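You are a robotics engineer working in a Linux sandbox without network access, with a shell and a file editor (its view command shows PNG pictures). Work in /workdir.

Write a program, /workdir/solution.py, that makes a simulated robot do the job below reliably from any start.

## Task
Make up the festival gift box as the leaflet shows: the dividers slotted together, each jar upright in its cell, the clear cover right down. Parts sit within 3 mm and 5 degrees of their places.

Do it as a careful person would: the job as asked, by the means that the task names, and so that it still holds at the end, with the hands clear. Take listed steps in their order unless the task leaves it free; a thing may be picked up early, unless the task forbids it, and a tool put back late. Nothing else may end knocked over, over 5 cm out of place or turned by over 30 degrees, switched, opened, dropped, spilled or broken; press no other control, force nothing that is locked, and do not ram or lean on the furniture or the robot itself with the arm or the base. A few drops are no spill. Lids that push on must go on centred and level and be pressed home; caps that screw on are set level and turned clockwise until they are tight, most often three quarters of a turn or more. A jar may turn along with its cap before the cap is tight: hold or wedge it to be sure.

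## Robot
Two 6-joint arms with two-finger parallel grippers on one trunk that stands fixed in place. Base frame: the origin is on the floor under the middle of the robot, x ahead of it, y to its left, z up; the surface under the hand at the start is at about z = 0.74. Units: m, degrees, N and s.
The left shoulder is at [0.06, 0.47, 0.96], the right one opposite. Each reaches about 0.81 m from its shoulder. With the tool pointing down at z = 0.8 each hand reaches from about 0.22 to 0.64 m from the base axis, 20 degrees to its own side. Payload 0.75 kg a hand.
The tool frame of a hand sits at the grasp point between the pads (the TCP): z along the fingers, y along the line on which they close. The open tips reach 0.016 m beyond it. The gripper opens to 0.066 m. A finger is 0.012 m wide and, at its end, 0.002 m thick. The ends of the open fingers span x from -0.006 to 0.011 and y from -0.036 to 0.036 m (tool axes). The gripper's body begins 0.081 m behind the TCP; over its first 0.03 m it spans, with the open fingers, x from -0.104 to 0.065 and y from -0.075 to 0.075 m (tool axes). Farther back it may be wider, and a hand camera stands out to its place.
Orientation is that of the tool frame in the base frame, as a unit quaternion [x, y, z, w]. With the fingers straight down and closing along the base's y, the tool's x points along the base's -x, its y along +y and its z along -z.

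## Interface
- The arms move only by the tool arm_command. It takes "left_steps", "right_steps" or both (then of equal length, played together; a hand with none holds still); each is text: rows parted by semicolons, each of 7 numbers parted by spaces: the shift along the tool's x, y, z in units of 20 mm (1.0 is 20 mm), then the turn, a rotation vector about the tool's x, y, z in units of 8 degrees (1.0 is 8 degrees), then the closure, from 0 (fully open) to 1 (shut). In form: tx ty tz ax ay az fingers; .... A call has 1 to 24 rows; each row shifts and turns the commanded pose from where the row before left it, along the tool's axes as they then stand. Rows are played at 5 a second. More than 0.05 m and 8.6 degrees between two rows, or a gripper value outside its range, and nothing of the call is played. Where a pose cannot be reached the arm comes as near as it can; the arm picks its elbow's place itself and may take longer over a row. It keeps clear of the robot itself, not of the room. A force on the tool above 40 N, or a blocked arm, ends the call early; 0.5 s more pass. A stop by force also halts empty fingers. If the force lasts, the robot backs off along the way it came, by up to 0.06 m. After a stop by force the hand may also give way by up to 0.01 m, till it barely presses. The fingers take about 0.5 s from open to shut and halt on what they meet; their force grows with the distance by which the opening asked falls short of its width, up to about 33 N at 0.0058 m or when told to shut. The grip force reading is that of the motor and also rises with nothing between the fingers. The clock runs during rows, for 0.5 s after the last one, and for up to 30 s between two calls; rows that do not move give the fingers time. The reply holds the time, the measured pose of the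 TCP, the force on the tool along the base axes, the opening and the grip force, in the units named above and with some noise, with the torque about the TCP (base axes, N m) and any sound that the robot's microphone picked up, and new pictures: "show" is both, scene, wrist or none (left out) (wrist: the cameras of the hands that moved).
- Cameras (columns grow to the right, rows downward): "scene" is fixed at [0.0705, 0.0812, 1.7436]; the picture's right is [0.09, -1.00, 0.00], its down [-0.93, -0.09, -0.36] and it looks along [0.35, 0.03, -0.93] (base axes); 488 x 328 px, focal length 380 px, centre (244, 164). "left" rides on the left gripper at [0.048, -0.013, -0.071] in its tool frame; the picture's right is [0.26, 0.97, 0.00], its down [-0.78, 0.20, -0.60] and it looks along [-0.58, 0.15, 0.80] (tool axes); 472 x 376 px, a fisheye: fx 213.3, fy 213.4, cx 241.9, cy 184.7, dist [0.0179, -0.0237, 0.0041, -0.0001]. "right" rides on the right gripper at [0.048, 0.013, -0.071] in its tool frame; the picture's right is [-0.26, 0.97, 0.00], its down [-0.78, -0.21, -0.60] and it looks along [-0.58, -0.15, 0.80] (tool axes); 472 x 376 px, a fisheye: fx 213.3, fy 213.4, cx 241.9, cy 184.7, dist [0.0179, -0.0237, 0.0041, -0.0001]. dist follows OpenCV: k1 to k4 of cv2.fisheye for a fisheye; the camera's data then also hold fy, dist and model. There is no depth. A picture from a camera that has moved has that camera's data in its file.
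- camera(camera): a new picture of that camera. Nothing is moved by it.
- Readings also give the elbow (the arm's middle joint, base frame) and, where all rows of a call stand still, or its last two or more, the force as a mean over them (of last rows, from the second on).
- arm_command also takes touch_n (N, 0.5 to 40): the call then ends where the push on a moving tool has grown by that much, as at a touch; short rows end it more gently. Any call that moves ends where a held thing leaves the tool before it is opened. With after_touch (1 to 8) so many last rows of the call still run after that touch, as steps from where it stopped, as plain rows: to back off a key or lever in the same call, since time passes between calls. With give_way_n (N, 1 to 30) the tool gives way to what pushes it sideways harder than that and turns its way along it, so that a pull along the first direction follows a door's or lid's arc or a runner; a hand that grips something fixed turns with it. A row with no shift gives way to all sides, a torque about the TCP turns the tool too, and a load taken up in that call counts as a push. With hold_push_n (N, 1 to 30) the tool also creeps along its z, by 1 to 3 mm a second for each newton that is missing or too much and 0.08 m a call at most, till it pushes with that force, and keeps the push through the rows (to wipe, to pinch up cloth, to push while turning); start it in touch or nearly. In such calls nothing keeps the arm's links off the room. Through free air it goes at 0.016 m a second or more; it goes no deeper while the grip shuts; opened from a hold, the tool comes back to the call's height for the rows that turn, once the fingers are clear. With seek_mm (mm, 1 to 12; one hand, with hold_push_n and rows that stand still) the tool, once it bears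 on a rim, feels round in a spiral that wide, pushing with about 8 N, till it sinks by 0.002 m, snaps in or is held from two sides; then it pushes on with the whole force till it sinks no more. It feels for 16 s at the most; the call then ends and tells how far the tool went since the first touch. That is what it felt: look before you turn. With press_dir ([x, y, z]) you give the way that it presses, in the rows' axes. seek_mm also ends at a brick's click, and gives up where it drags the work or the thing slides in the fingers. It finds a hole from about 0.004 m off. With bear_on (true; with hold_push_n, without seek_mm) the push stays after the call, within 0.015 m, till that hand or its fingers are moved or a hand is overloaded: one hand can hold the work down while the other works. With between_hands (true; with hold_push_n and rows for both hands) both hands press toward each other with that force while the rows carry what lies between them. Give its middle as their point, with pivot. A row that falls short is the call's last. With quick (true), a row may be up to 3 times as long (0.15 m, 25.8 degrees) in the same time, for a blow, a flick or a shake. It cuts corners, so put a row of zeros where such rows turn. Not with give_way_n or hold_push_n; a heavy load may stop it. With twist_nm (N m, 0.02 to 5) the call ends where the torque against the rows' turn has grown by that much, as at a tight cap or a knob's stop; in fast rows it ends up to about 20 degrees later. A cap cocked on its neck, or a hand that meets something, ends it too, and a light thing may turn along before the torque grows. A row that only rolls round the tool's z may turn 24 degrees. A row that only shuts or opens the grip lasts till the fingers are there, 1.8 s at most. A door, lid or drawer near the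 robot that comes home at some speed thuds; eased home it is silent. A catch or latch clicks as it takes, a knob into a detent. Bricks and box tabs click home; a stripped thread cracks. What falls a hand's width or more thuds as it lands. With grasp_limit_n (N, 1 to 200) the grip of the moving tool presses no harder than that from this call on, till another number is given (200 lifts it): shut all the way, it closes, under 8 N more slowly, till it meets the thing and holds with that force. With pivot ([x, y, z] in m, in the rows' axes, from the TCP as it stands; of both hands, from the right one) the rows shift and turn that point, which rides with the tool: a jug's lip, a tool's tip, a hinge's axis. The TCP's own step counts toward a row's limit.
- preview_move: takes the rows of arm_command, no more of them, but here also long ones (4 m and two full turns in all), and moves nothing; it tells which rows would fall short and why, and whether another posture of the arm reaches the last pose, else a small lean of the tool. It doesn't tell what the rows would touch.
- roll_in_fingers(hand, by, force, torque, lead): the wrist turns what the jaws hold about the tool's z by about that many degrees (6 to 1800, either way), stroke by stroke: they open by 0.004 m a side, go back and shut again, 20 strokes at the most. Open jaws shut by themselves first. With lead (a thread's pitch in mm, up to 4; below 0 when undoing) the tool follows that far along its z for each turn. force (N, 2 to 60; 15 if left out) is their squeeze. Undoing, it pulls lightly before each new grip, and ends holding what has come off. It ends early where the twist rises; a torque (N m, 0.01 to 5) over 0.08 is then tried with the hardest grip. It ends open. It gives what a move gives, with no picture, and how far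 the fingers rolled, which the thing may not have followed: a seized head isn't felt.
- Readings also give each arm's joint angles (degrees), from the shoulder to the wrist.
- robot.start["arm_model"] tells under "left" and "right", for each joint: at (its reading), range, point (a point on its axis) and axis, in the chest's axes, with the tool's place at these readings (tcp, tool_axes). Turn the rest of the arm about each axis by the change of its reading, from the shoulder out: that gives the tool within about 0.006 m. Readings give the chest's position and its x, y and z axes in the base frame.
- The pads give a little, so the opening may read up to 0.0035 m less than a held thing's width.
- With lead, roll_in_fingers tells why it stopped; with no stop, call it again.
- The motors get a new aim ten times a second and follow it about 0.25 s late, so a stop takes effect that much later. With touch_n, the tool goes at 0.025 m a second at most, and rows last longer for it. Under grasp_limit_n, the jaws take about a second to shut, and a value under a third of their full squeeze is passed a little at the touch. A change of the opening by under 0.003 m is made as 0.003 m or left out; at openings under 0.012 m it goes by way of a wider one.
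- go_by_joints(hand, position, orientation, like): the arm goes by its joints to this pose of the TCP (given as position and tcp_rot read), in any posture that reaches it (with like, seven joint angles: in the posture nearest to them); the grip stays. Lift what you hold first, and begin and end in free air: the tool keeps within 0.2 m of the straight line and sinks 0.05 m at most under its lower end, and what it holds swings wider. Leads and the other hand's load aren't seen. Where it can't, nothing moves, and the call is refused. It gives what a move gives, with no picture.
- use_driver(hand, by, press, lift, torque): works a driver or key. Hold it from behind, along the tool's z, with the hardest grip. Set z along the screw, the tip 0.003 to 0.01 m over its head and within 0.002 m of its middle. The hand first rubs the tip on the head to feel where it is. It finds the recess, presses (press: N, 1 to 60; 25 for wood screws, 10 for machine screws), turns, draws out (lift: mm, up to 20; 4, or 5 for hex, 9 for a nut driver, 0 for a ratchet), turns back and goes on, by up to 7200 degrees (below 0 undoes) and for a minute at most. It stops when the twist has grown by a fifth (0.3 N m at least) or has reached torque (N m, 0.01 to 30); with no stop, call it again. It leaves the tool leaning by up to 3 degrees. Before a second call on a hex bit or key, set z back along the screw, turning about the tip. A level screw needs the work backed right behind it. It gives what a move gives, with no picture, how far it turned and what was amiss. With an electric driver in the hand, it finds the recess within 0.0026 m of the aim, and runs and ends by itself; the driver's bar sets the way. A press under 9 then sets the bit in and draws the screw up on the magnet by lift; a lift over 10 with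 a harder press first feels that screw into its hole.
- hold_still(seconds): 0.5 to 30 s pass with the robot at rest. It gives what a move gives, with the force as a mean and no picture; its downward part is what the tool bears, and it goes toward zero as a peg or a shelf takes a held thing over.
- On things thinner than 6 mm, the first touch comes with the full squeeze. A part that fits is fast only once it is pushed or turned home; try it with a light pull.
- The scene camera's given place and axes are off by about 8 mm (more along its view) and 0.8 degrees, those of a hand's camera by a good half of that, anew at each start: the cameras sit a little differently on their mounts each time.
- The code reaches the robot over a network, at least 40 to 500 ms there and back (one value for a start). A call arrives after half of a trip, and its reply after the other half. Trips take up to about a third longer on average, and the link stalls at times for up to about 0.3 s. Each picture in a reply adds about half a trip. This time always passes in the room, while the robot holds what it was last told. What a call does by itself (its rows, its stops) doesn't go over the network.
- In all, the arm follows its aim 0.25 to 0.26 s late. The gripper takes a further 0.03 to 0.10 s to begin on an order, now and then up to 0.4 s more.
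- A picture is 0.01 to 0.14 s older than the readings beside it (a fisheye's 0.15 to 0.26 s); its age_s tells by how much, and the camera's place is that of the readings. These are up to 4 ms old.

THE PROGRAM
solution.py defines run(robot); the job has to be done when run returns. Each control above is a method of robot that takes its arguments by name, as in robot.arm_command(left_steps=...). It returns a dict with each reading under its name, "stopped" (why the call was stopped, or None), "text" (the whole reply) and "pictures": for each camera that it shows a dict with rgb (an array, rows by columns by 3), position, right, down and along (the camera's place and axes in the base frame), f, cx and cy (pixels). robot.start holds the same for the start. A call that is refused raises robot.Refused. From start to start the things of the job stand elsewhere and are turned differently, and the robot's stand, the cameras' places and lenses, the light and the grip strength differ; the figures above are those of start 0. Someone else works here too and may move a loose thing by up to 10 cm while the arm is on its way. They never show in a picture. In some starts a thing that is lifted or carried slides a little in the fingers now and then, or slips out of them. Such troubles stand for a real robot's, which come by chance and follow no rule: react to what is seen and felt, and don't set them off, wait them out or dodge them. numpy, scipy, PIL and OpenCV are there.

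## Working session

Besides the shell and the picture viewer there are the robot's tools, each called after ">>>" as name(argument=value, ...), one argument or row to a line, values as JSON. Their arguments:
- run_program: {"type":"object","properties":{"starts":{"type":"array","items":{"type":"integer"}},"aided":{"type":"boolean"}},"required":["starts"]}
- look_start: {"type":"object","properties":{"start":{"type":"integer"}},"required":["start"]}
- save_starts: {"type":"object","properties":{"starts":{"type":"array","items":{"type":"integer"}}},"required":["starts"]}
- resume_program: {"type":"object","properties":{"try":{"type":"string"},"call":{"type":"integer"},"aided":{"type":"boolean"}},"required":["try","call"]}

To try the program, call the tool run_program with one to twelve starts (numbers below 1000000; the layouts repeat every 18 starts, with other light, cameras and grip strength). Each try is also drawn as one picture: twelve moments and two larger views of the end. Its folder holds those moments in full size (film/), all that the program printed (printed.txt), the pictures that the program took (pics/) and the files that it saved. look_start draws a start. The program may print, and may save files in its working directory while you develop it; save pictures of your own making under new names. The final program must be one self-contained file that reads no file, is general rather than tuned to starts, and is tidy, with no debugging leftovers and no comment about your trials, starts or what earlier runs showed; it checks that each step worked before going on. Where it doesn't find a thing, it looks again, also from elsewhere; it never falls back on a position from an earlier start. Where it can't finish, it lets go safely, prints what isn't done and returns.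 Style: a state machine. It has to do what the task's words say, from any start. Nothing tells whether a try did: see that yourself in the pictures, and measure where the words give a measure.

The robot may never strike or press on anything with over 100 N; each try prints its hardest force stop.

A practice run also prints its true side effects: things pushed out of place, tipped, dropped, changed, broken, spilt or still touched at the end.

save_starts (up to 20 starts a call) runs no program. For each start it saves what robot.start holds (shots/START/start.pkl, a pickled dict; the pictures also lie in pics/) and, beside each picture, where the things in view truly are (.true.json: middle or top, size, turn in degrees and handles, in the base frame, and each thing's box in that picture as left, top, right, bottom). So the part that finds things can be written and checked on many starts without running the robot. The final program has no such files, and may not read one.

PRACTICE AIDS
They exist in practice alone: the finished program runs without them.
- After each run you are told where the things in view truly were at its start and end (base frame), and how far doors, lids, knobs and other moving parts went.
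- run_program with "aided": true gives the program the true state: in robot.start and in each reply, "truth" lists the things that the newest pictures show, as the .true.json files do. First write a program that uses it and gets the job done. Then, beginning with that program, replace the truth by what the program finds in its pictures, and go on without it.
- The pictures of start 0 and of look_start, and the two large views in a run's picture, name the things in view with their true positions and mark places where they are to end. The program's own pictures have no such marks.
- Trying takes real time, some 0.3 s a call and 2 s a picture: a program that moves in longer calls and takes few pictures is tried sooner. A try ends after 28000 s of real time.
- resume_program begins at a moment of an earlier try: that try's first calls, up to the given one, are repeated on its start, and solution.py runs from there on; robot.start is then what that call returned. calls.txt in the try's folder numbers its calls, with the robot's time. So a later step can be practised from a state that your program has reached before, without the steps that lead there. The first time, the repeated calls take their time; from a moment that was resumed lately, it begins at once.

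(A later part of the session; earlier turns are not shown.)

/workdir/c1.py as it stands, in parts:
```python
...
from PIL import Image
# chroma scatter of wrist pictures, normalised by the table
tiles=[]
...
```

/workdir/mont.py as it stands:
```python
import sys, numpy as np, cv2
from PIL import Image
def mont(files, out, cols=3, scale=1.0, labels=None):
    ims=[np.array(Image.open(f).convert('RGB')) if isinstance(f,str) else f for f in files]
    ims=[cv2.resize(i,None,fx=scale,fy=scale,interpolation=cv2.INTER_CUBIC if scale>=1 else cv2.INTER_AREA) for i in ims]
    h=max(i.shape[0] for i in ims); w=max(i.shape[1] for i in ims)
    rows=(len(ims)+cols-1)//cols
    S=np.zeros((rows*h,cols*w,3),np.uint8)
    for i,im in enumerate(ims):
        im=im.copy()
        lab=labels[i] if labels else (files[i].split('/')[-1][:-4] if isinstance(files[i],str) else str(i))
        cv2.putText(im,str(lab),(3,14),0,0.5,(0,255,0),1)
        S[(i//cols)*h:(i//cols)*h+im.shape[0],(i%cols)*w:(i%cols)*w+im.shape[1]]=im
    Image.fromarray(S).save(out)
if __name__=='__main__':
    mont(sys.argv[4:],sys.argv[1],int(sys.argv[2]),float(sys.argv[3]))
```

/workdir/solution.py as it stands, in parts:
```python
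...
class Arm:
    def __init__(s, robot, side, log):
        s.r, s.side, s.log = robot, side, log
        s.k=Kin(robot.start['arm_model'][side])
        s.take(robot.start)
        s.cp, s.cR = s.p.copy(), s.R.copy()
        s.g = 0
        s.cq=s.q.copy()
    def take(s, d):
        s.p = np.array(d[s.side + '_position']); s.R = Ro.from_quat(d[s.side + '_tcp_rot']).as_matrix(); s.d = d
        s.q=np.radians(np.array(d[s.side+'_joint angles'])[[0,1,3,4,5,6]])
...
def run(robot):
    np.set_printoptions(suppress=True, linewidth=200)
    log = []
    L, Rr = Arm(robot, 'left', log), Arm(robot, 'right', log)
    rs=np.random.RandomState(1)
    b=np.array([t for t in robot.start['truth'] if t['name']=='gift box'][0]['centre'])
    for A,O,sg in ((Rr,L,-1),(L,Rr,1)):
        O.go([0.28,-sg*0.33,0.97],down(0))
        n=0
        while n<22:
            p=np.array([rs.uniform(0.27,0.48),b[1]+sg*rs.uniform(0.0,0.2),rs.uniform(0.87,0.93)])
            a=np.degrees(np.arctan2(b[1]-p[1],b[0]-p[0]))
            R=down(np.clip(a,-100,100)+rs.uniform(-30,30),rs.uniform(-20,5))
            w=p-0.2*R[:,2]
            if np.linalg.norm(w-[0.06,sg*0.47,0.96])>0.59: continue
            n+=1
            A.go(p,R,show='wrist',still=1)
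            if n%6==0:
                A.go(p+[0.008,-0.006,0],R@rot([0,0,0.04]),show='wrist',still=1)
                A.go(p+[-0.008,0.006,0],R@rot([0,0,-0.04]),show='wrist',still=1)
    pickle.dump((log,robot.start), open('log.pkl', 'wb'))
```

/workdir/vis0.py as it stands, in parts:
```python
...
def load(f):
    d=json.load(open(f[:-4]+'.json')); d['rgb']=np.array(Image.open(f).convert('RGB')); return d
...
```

View /workdir/v/a.png

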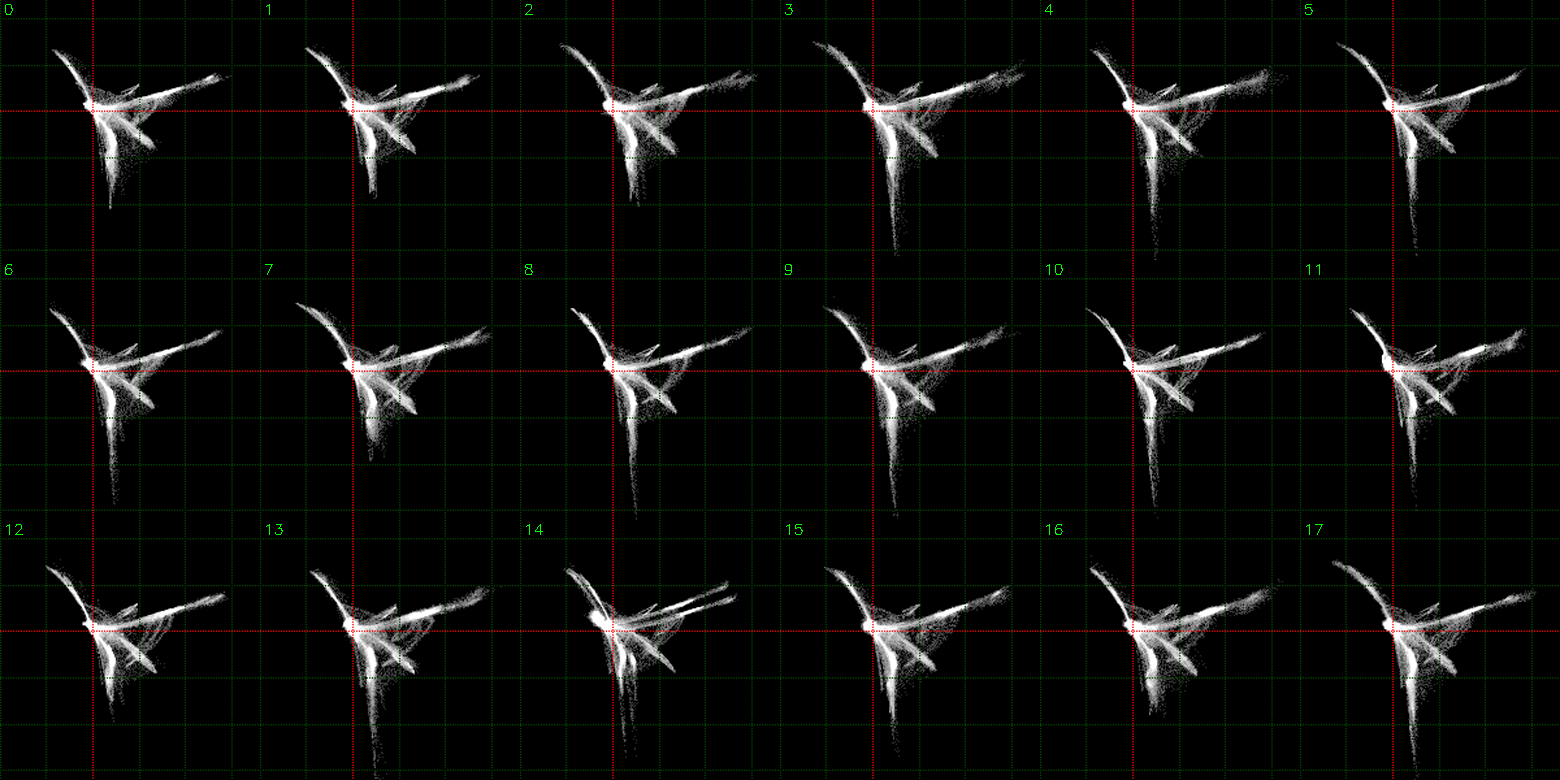

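```bash
mkdir -p /workdir/src; cd /workdir; cat > src/10_geometry.py <<'E'
import cv2
import numpy as np
from scipy.spatial.transform import Rotation

MM = 1e-3
DEG = np.pi / 180
TABLE_Z = 0.74
UP = np.array([0.0, 0.0, 1.0])


# ---------------------------------------------------------------- poses

def rot(vector):
    return cv2.Rodrigues(np.asarray(vector, float))[0]


def rotvec(matrix):
    return Rotation.from_matrix(matrix).as_rotvec()


def pose(position=(0, 0, 0), rotation=None):
    out = np.eye(4)
    out[:3, 3] = position
    if rotation is not None:
        out[:3, :3] = rotation
    return out


def flat(x, y, z=0.0, yaw=0.0):
    """A level pose."""
    return pose((x, y, z), rot(UP * yaw))


def inv(t):
    return pose(-t[:3, :3].T @ t[:3, 3], t[:3, :3].T)


def apply(t, points):
    return np.asarray(points, float) @ t[:3, :3].T + t[:3, 3]


def to_pose(six):
    return pose(six[:3], rot(six[3:]))


def to_six(t):
    return np.r_[t[:3, 3], rotvec(t[:3, :3])]


def yaw_of(t):
    return np.arctan2(t[1, 0], t[0, 0])


def wrap(angle, period=2 * np.pi):
    return (angle + period / 2) % period - period / 2


def unit(v):
    return v / (np.linalg.norm(v, axis=-1, keepdims=True) + 1e-12)


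def ramp(x, zero, one):
    return np.clip((x - zero) / (one - zero), 0, 1)


def hand_down(heading=0.0, lean=0.0):
    """Fingers down with the camera looking towards heading; lean brings the wrist to the camera's side."""
    return rot(UP * heading) @ np.diag([-1.0, 1.0, -1.0]) @ rot([0, -lean, 0])
E
cat > src/20_view.py <<'E'


# ---------------------------------------------------------------- pictures

# Hue (degrees, in log chromaticity against the table's colour), its half width, and the saturation range.
PAINTS = {
    "red": (11, 17, 0.22, 9.0),
    "pink": (33, 14, 0.25, 0.9),
    "orange": (-33, 14, 0.40, 9.0),
    "wood": (-60, 24, 0.16, 9.0),
    "gold": (-82, 14, 0.42, 9.0),
    "blue": (122, 24, 0.28, 9.0),
}


class View:
    """One picture with its lens and soft colour masks."""

    def __init__(self, picture, white=None):
        self.rgb = picture["rgb"].astype(np.float32)
        self.height, self.width = self.rgb.shape[:2]
        self.focal = np.array([picture["f"], picture.get("fy", picture["f"])])
        self.centre = np.array([picture["cx"], picture["cy"]]) - 0.5
        self.dist = picture.get("dist")
        u, _, vt = np.linalg.svd(np.array([picture["right"], picture["down"], picture["along"]]).T)
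        self.read_pose = pose(picture["position"], u @ vt)
        self.soft = cv2.GaussianBlur(self.rgb, (0, 0), 0.6)
        self.white = self.table_colour() if white is None else white
        log = np.log((self.soft + 4) / (self.white + 4))
        a, b = log[..., 0] - log[..., 1], log[..., 2] - log[..., 1]
        self.hue, self.saturation = np.degrees(np.arctan2(b, a)), np.hypot(a, b)
        self.value = (self.soft / self.white).max(-1)
        self.masks = {}
        self.open = self.unhidden()

    def pixels(self, points):
        """Camera-frame points to pixels."""
        if self.dist is None:
            return points[..., :2] / np.maximum(points[..., 2:], 1e-3) * self.focal + self.centre
        r = np.maximum(np.hypot(points[..., 0], points[..., 1]), 1e-9)
        theta = np.minimum(np.arctan2(r, points[..., 2]), 1.6)
        return points[..., :2] * (theta * self.stretch(theta) / r)[..., None] * self.focal + self.centre

    def rays(self, pixels):
        m = (np.asarray(pixels, float) - self.centre) / self.focal
        if self.dist is None:
            return unit(np.concatenate([m, np.ones_like(m[..., :1])], -1))
        theta = radius = np.maximum(np.linalg.norm(m, axis=-1), 1e-9)
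        for _ in range(6):
            theta = radius / self.stretch(theta)
        return np.concatenate([m * (np.sin(theta) / radius)[..., None], np.cos(theta)[..., None]], -1)

    def stretch(self, theta):
        k, t2 = self.dist, theta * theta
        return 1 + t2 * (k[0] + t2 * (k[1] + t2 * (k[2] + t2 * k[3])))

    def grid(self):
        return np.stack(np.meshgrid(np.arange(self.width), np.arange(self.height)), -1)

    def table_colour(self):
        """The commonest bright, nearly grey colour where the table should be."""
        rays = self.rays(self.grid()[::3, ::3]) @ self.read_pose[:3, :3].T
        eye = self.read_pose[:3, 3]
        spots = eye + rays * ((TABLE_Z - eye[2]) / np.minimum(rays[..., 2], -1e-3))[..., None]
        colours = self.soft[::3, ::3][(np.abs(spots[..., 0] - 0.47) < 0.17) & (np.abs(spots[..., 1]) < 0.55)]
        colours = colours[np.ptp(colours, axis=1) < 0.3 * colours[:, 1]]
        colours = colours[colours[:, 1] > 0.65 * np.percentile(colours[:, 1], 90)]
        return np.median(colours, axis=0)

    def unhidden(self):
        """1 where the picture shows the room, 0 on the black fingers and outside the lens' circle."""
        if self.dist is None:
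            return np.ones(self.rgb.shape[:2], np.float32)
        grid = self.grid()
        dark = (self.value < 0.42) & (self.saturation < 0.3) | (self.value < 0.06)
        dark &= grid[..., 1] > 95
        dark = cv2.morphologyEx(dark.astype(np.uint8), cv2.MORPH_OPEN, np.ones((3, 3), np.uint8))
        outside = np.linalg.norm(grid - np.array([self.width, self.height]) / 2, axis=-1) > 0.478 * self.width
        return (1 - np.maximum(dark, outside)).astype(np.float32)

    def mask(self, paint):
        if paint not in self.masks:
            hue, spread, low, high = PAINTS[paint]
            self.masks[paint] = (ramp(np.abs(wrap(self.hue - hue, 360)), spread + 4, spread - 4)
                                 * ramp(self.saturation, 0.7 * low, 1.3 * low)
                                 * (self.saturation < high) * (self.value > 0.06)).astype(np.float32)
        return self.masks[paint]

    @staticmethod
    def sample(image, pixels):
        """Bilinear samples; zero outside the picture."""
        count = pixels.size // 2
        padded = np.zeros((max(1, -(-count // 1024)) * 1024, 2), np.float32)
        padded[:count] = pixels.reshape(-1, 2)
        out = cv2.remap(image, padded.reshape(-1, 1024, 2), None, cv2.INTER_LINEAR)
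        return out.reshape((-1,) + image.shape[2:])[:count].reshape(pixels.shape[:-1] + image.shape[2:])

    def across(self, points, tangents):
        """Pixels of camera-frame points, and the picture's normals to their tangents."""
        at = self.pixels(points)
        along = unit(self.pixels(points + 1e-4 * tangents) - at)
        return at, np.c_[-along[:, 1], along[:, 0]]

    def profiles(self, image, at, normals, offsets):
        along = np.c_[normals[:, 1], -normals[:, 0]][:, None]
        line = at[:, None] + offsets[None, :, None] * normals[:, None]
        return sum(self.sample(image, line + k * along) for k in (-1, 0, 1)) / 3


# ---------------------------------------------------------------- fitting models to edges

def best_peaks(strength, merit, offsets, reach):
    """For each profile the sub-pixel offset of its best peak, and whether it has one."""
    peak = np.zeros(strength.shape, bool)
    peak[:, 1:-1] = (strength[:, 1:-1] >= strength[:, :-2]) & (strength[:, 1:-1] > strength[:, 2:])
    score = peak * merit * (np.abs(offsets) <= reach) * np.exp(-0.5 * (offsets / (0.7 * reach)) ** 2)
    rows, k = np.arange(len(score)), np.clip(score.argmax(1), 1, len(offsets) - 2)
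    a, b, c = strength[rows, k - 1], strength[rows, k], strength[rows, k + 1]
    step = offsets[1] - offsets[0]
    return offsets[k] + step / 2 * (a - c) / np.minimum(a - 2 * b + c, -1e-6), score[rows, k] > 0


def find_steps(view, at, normals, reach, suits, clear=True):
    """Looks along the normals for colour steps. suits(sides) rates each place, where sides(image) gives
    the image's values just before and just behind it."""
    offsets = np.arange(-np.ceil(reach) - 3, np.ceil(reach) + 3.1, 0.5)
    colour = view.profiles(view.rgb, at, normals, offsets)
    slope = np.linalg.norm(colour[:, 2:] - colour[:, :-2], axis=-1)
    slope = (slope[:, 2:-4] + 2 * slope[:, 3:-3] + slope[:, 4:-2]) / 4

    def sides(image):
        values = view.profiles(image, at, normals, offsets)
        return values[:, :-8], values[:, 8:]

    merit = np.sqrt(slope) * (slope > 3.5) * suits(sides)
    if clear:
        merit *= np.minimum(*sides(view.open)) > 0.7
    return best_peaks(slope, merit, offsets[4:-4], reach)


def find_lines(view, image, at, normals, reach, half_width, least):
    """Looks along the normals for thin bright lines of the image."""
    gap = int(round(2 * half_width))
    offsets = np.arange(-np.ceil(reach) - 1 - gap / 2, np.ceil(reach) + 1.1 + gap / 2, 0.5)
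    values = view.profiles(image, at, normals, offsets)
    middle, before, behind = values[:, gap:-gap], values[:, :-2 * gap], values[:, 2 * gap:]
    height = middle - np.maximum(before, behind)
    seen = view.profiles(view.open, at, normals, offsets)
    merit = np.sqrt(np.maximum(height, 0)) * (height > least)
    merit *= np.minimum(seen[:, :-2 * gap], seen[:, 2 * gap:]) > 0.7
    return best_peaks(2 * middle - before - behind, merit, offsets[gap:-gap], reach)


class Matches:
    """Model points with the picture's edges that were found for them."""

    def __init__(self, view, points, at, normals, found, weights=1.0):
        shifts, good = found
        self.expected = int((view.sample(view.open, at) > 0.9).sum())
        self.points, self.normals = points[good], normals[good]
        self.targets = at[good] + shifts[good, None] * normals[good]
        self.weights = (weights * np.ones(len(points)))[good]

    def __add__(self, other):
        for name in ("points", "normals", "targets", "weights"):
            setattr(self, name, np.concatenate([getattr(self, name), getattr(other, name)]))
        self.expected += other.expected
        return self

    def residuals(self, view, t):
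        return ((view.pixels(apply(t, self.points)) - self.targets) * self.normals).sum(1)


class Fit:
    """A model's pose in the camera's frame, refined from a guess with a covariance.

    Corrections are shifts and turns in the model's own frame. `info` is what the picture alone tells."""

    def __init__(self, view, model, guess, covariance, reaches, start=None):
        prior = np.linalg.inv(covariance)
        self.six = np.zeros(6) if start is None else np.array(start, float)
        for reach in reaches:
            matches = model.match(view, guess @ to_pose(self.six), reach)
            scale = max(0.35, reach / 5)
            for _ in range(4):
                error = matches.residuals(view, guess @ to_pose(self.six))
                slopes = np.stack([matches.residuals(view, guess @ to_pose(self.six + step)) - error
                                   for step in np.eye(6) * 1e-6], 1) / 1e-6
                weights = matches.weights / (1 + (error / scale) ** 2) / (2.5 * scale) ** 2
                self.info = slopes.T @ (slopes * weights[:, None])
                self.pull = self.info @ self.six - slopes.T @ (weights * error)
                self.six = np.linalg.solve(self.info + prior, self.pull)
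        self.pose = guess @ to_pose(self.six)
        self.matches = matches
        self.errors = matches.residuals(view, self.pose)
        self.support = float(np.exp(-0.5 * (self.errors / 0.7) ** 2).sum())
        self.share = self.support / max(matches.expected, 1)
        self.surprise = float(self.six @ prior @ self.six)


def best_fit(view, model, guess, covariance, reaches, tries=1):
    """The best supported of several fits that begin at different places around the guess."""
    spread = np.linalg.cholesky(covariance)
    starts = np.random.RandomState(0).randn(tries, 6) @ spread.T * 0.8
    starts[0] = 0
    fits = [Fit(view, model, guess, covariance, reaches, start) for start in starts]
    return max(fits, key=lambda fit: fit.support - fit.surprise)


def spread(*sigmas):
    """A covariance from three sigmas in mm and three in degrees."""
    return np.diag((np.array(sigmas, float) * np.repeat([MM, DEG], 3)) ** 2)


class Solid:
    """Blocks (low corner, high corner in mm, paint) whose visible edges are fitted to pictures.

    Blocks without paint only hide things."""

    def __init__(self, blocks, spacing=4.0):
        corners = np.array([block[:2] for block in blocks], float)
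        self.low, self.high = corners.min(1) * MM, corners.max(1) * MM
        self.paints = np.array([block[2] for block in blocks] + [""])
        samples = []
        for low, high, paint in zip(self.low, self.high, self.paints):
            for axis in range(3 if paint else 0):
                count = int(np.ceil((high[axis] - low[axis]) / MM / spacing))
                count = count if count > 2 else count + 1
                for a in (low, high):
                    for b in (low, high):
                        row = np.zeros((count, 4))
                        row[:, axis] = np.linspace(low[axis], high[axis], count + 2)[1:-1]
                        row[:, (axis + 1) % 3], row[:, (axis + 2) % 3] = a[(axis + 1) % 3], b[(axis + 2) % 3]
                        row[:, 3] = axis
                        samples.append(row)
        samples = np.unique(np.vstack(samples).round(6), axis=0)
        self.points, self.tangents = samples[:, :3], np.eye(3)[samples[:, 3].astype(int)]

    def cast(self, eye, rays):
        """Distance, paint and face axis of the first block that each ray meets."""
        inverse = (1 / np.where(np.abs(rays) < 1e-9, 1e-9, rays)).astype(np.float32).T[:, :, None]
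        a = (self.low - eye).astype(np.float32).T[:, None] * inverse
        b = (self.high - eye).astype(np.float32).T[:, None] * inverse
        enter = np.minimum(a, b)
        first = enter.max(0)
        first[(first > np.maximum(a, b).min(0)) | (first < 0)] = 9
        rows, block = np.arange(len(rays)), first.argmin(1)
        distance = first[rows, block]
        return distance, np.where(distance < 9, block, -1), enter[:, rows, block].argmax(0)

    def match(self, view, t, reach):
        every = slice(None, None, 2 if reach > 4 else 1)
        points, tangents = self.points[every], self.tangents[every]
        at, normals = view.across(apply(t, points), tangents @ t[:3, :3].T)
        eye = inv(t)[:3, 3]
        distance = np.linalg.norm(points - eye, axis=1)
        keep = (np.abs(at - view.centre) < view.centre + reach).all(1)
        keep[keep] = self.cast(eye, unit(points[keep] - eye))[0] > distance[keep] - 0.3 * MM
        points, at, normals, distance = points[keep], at[keep], normals[keep], distance[keep]
        (da, ba, fa), (db, bb, fb) = (self.cast(eye, view.rays(at + k * normals) @ t[:3, :3]) for k in (-1.2, 1.2))
        pa, pb = self.paints[ba], self.paints[bb]
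        outline = pa != pb
        top_a = (fa == 2) & ((fb != 2) | (da < db - 8 * MM))
        top_b = (fb == 2) & ((fa != 2) | (db < da - 8 * MM))
        keep = outline | (top_a ^ top_b) & (pa != "") & (reach <= 8)
        keep &= np.minimum(da, db) > distance - 6 * MM
        keep &= ~((ba >= 0) & (pa == "") & (da < db)) & ~((bb >= 0) & (pb == "") & (db < da))
        front = np.where(pa == "", pb, np.where(pb == "", pa, np.where(da < db, pa, pb)))
        sign = np.where(outline, np.where(front == pa, 1, -1), np.where(top_a, 1, -1))[keep, None]
        weights = np.where(points[:, 2] > self.low[:, 2].min() + 7 * MM, 1.0, np.where(outline, 0.6, 0.15))[keep]
        outline, front = outline[keep, None], front[keep]

        def suits(sides):
            light_a, light_b = sides(view.value)
            merit = np.zeros(light_a.shape, np.float32)
            for paint in set(front):
                a, b = sides(view.mask(paint))
                rating = np.where(outline, ramp(sign * (a - b), 0.2, 0.7),
                                  (sign * (light_a - light_b) > 0.02) * ramp(np.minimum(a, b), 0.2, 0.6))
                merit += rating * (front == paint)[:, None]
            return merit

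        found = find_steps(view, at[keep], normals[keep], reach, suits)
        return Matches(view, points[keep], at[keep], normals[keep], found, weights)
E
cat > src/30_things.py <<'E'


# ---------------------------------------------------------------- the things (mm)

PLINTH, PLINTH_TOP = 94.0, 4.0
WALL_IN, GROOVE_END, WALL_OUT, RIM, FLOOR = 78.4, 82.3, 85.7, 35.0, 5.5
GROOVE_AT, GROOVE_WIDTH = 26.62, 4.1


def quarter_turns(blocks):
    out = []
    for k in range(4):
        turn = rot(UP * k * 90 * DEG).round()
        out += [(turn @ low, turn @ high, paint) for low, high, paint in blocks]
    return out


def box_blocks():
    a, b = GROOVE_AT - GROOVE_WIDTH / 2, GROOVE_AT + GROOVE_WIDTH / 2
    side = [((GROOVE_END, -WALL_OUT, PLINTH_TOP), (WALL_OUT, WALL_OUT, RIM), "red")]
    side += [((WALL_IN, y0, FLOOR), (GROOVE_END, y1, RIM - 0.3), "red")
             for y0, y1 in ((-GROOVE_END, -b), (-a, a), (b, WALL_IN))]
    return quarter_turns(side) + [((-PLINTH, -PLINTH, 0), (PLINTH, PLINTH, PLINTH_TOP), "red"),
                                  ((-GROOVE_END, -GROOVE_END, 1), (GROOVE_END, GROOVE_END, FLOOR), "red")]
E
cat > build.py <<'E'
import glob,sys
def source(): return ''.join(open(f).read() for f in sorted(glob.glob('/workdir/src/*.py')))
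if __name__=='__main__':
    s=source(); open('/workdir/lib.py','w').write(s)
    if len(sys.argv)>1:
        for f in sys.argv[1:]:
            if f!='final': s+='\n\n'+open(f).read()
        open('/workdir/solution.py','w').write(s)
E
cat > dv.py <<'E'
from lib import *
import pickle,json,time,glob
from PIL import Image
from mont import mont
np.set_printoptions(suppress=True,precision=2,linewidth=170)
def big(v,sc=2): return cv2.resize(v.rgb.astype(np.uint8),None,fx=sc,fy=sc,interpolation=cv2.INTER_CUBIC)
def dots(im,px,col,sc=2,r=1):
    for q in (px+0.5)*sc-0.5:
        if np.abs(q).max()<1e4: cv2.circle(im,(int(round(q[0]*16)),int(round(q[1]*16))),int(r*12),col,-1,cv2.LINE_AA,4)
    return im
def show(v,fits,sc=2):
    im=big(v,sc)
    for f in fits if isinstance(fits,(list,tuple)) else [fits]:
        px=v.pixels(apply(f.pose,f.matches.points)); g=np.abs(f.errors)<0.8
        dots(im,px[g],(0,255,0),sc); dots(im,px[~g],(0,128,255),sc)
    return im
def truth(start,name):
    T={}
    for c in ['scene','left','right']:
        for t in json.load(open(f'/workdir/shots/{start%18}/pics/000_{c}.true.json'))['things']:
            if name in t['name']: T[tuple(t['centre'])]=t
    return [T[k] for k in sorted(T)]
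E
cat > g2.py <<'E'
from dv import *
box=Solid(box_blocks()); print(len(box.points))
out={};ims=[]
for st in (0,4,13):
    log,start=pickle.load(open(f'runs/008_start{st}/log.pkl','rb'))
    t=truth(st,'gift box')[0]; B=flat(*t['centre'][:2],0.74,t['yaw']*DEG)
    for side in ('left','right'):
        white=View(start['pictures'][side]).white; corr=np.eye(4); res=[]
        t0=time.time()
        for l in log:
            if l['side']!=side or not l['d'].get('pictures'): continue
            v=View(l['d']['pictures'][side],white)
            f=best_fit(v,box,inv(v.read_pose)@B,spread(15,15,10,3,3,3),(30,20,12,8,4,2,2),tries=4)
            C=B@inv(f.pose); e=C@inv(v.read_pose)
            res.append((l,v.read_pose,f.pose,f.info,f.share,f.support))
            if st==4 and side=='left': print(st,side,round(f.share,2),round(f.support),(C[:3,3]-v.read_pose[:3,3])/MM,rotvec(e[:3,:3])/DEG,np.sqrt(np.diag(np.linalg.inv(f.info)))/np.repeat([MM,DEG],3))
            if len(res)==6: ims.append(show(v,f))
        print(st,side,np.array([r[4] for r in res]),time.time()-t0)
        out[st,side]=(res,B,start['arm_model'][side])
pickle.dump(out,open('g2.pkl','wb'))
mont(ims,'v/a.png',3,0.55)
E
python3 build.py; python3 g2.py
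```

```text
2636
0 left [0.71 0.67 0.74 0.65 0.64 0.56 0.84 0.41 0.64 0.68 0.64 0.68 0.85 0.86 0.84 0.85 0.74 0.76 0.36 0.58 0.8  0.37 0.33 0.37 0.79 0.75 0.48 0.66] 8.349659204483032
0 right [0.7  0.17 0.71 0.59 0.72 0.42 0.44 0.44 0.46 0.68 0.66 0.67 0.73 0.43 0.42 0.42 0.76 0.67 0.78 0.65 0.35 0.48 0.49 0.51 0.2  0.72 0.39 0.52] 8.980147123336792
4 left 0.71 382 [-0.46 -2.21  5.72] [1.19 0.27 2.94] [0.2  0.91 0.72 0.23 0.26 0.2 ]
4 left 0.63 299 [-1.28 -4.35  0.79] [ 0.71 -0.13  3.02] [1.16 0.87 0.99 0.22 0.33 0.21]
4 left 0.76 460 [0.32 0.52 0.35] [-0.47  0.63  2.66] [0.19 0.14 0.24 0.15 0.13 0.08]
4 left 0.69 446 [ 2.86 -1.07  4.58] [-1.18  0.97  2.17] [0.64 0.2  0.5  0.2  0.19 0.13]
4 left 0.63 498 [ 2.54 -1.99  2.38] [-0.    1.16  2.51] [0.5  1.01 0.64 0.17 0.19 0.18]
4 left 0.85 460 [-0.57  0.7   0.27] [ 0.07 -0.01  2.64] [0.12 0.12 0.23 0.2  0.16 0.08]
4 left 0.83 450 [ 0.05 -0.17  0.04] [ 0.03 -0.16  2.98] [0.11 0.11 0.22 0.2  0.16 0.08]
4 left 0.85 435 [ 1.03 -1.01  0.3 ] [ 0.11 -0.09  2.71] [0.12 0.12 0.21 0.19 0.15 0.08]
4 left 0.64 426 [ 1.55 -2.43  2.31] [-0.5   0.62  2.86] [0.46 0.28 0.46 0.19 0.17 0.13]
4 left 0.67 386 [ 2.82 -0.68  6.28] [-0.42  1.08  2.85] [0.76 0.15 0.58 0.23 0.21 0.17]
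4 left 0.69 547 [-1.   -3.74  3.84] [0.76 0.59 3.04] [0.25 0.56 0.41 0.14 0.18 0.15]
4 left 0.72 426 [-1.63 -0.58  1.28] [0.46 0.49 2.99] [0.15 0.28 0.25 0.12 0.23 0.14]
4 left 0.88 593 [-0.05 -0.33  0.21] [-0.2   0.59  2.56] [0.12 0.14 0.23 0.15 0.15 0.07]
4 left 0.88 475 [ 0.16  0.13 -0.24] [ 0.08 -0.04  2.75] [0.11 0.12 0.26 0.19 0.23 0.08]
4 left 0.88 484 [ 0.38  0.08 -0.25] [0.19 0.09 2.8 ] [0.1  0.11 0.24 0.19 0.23 0.08]
4 left 0.88 424 [ 1.47 -1.15 -0.68] [ 0.29 -0.02  2.71] [0.12 0.12 0.26 0.18 0.22 0.08]
4 left 0.71 333 [ 1.19 -1.58  0.47] [0.27 0.11 2.77] [0.38 0.17 0.45 0.27 0.19 0.14]
4 left 0.79 458 [-0.78 -0.64  0.8 ] [0.16 0.55 2.94] [0.14 0.22 0.27 0.13 0.26 0.12]
4 left 0.79 338 [1.35 0.13 1.03] [-0.09  0.25  2.26] [0.34 0.29 0.57 0.18 0.35 0.12]
4 left 0.65 417 [-0.34 -0.38  2.75] [0.48 1.06 2.69] [0.2  1.01 0.55 0.18 0.22 0.14]
4 left 0.79 494 [ 0.29 -0.81  0.04] [-0.48 -0.3   2.26] [0.19 0.1  0.21 0.26 0.14 0.1 ]
4 left 0.71 361 [ 2.37 -3.04  3.07] [-0.03  0.58  3.09] [0.67 0.19 0.55 0.19 0.21 0.12]
4 left 0.72 402 [ 0.44 -0.79  0.18] [-0.21  0.53  2.65] [0.61 0.18 0.53 0.18 0.2  0.12]
4 left 0.71 346 [ 2.18 -1.9   3.61] [-0.16  0.78  2.68] [0.92 0.21 0.74 0.22 0.26 0.14]
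4 left 0.78 427 [-0.16 -0.37  0.71] [0.26 0.13 2.96] [0.15 0.21 0.31 0.16 0.36 0.13]
4 left 0.77 489 [ 1.58 -1.45  1.38] [0.18 0.48 2.71] [0.17 0.38 0.38 0.17 0.17 0.11]
4 left 0.89 504 [ 0.38  0.63 -0.66] [-0.05 -0.2   2.57] [0.14 0.1  0.22 0.21 0.14 0.08]
4 left 0.74 531 [-0.45 -4.2   4.35] [0.99 0.34 3.27] [0.22 0.56 0.44 0.16 0.19 0.14]
4 left [0.71 0.63 0.76 0.69 0.63 0.85 0.83 0.85 0.64 0.67 0.69 0.72 0.88 0.88 0.88 0.88 0.71 0.79 0.79 0.65 0.79 0.71 0.72 0.71 0.78 0.77 0.89 0.74] 9.062049388885498
4 right [0.71 0.7  0.63 0.8  0.75 0.68 0.71 0.69 0.73 0.71 0.65 0.67 0.72 0.67 0.65 0.7  0.78 0.64 0.79 0.64 0.69 0.81 0.77 0.75 0.74 0.77 0.72 0.73] 9.124895811080933
13 left [0.64 0.73 0.81 0.72 0.59 0.84 0.83 0.83 0.7  0.68 0.61 0.74 0.91 0.9  0.87 0.89 0.79 0.78 0.82 0.61 0.87 0.64 0.62 0.65 0.81 0.42 0.88 0.66] 8.633403539657593
13 right [0.69 0.7  0.71 0.9  0.71 0.77 0.76 0.75 0.82 0.73 0.66 0.73 0.72 0.72 0.72 0.71 0.8  0.67 0.83 0.64 0.73 0.85 0.86 0.85 0.72 0.74 0.7  0.87] 9.044123411178589
```

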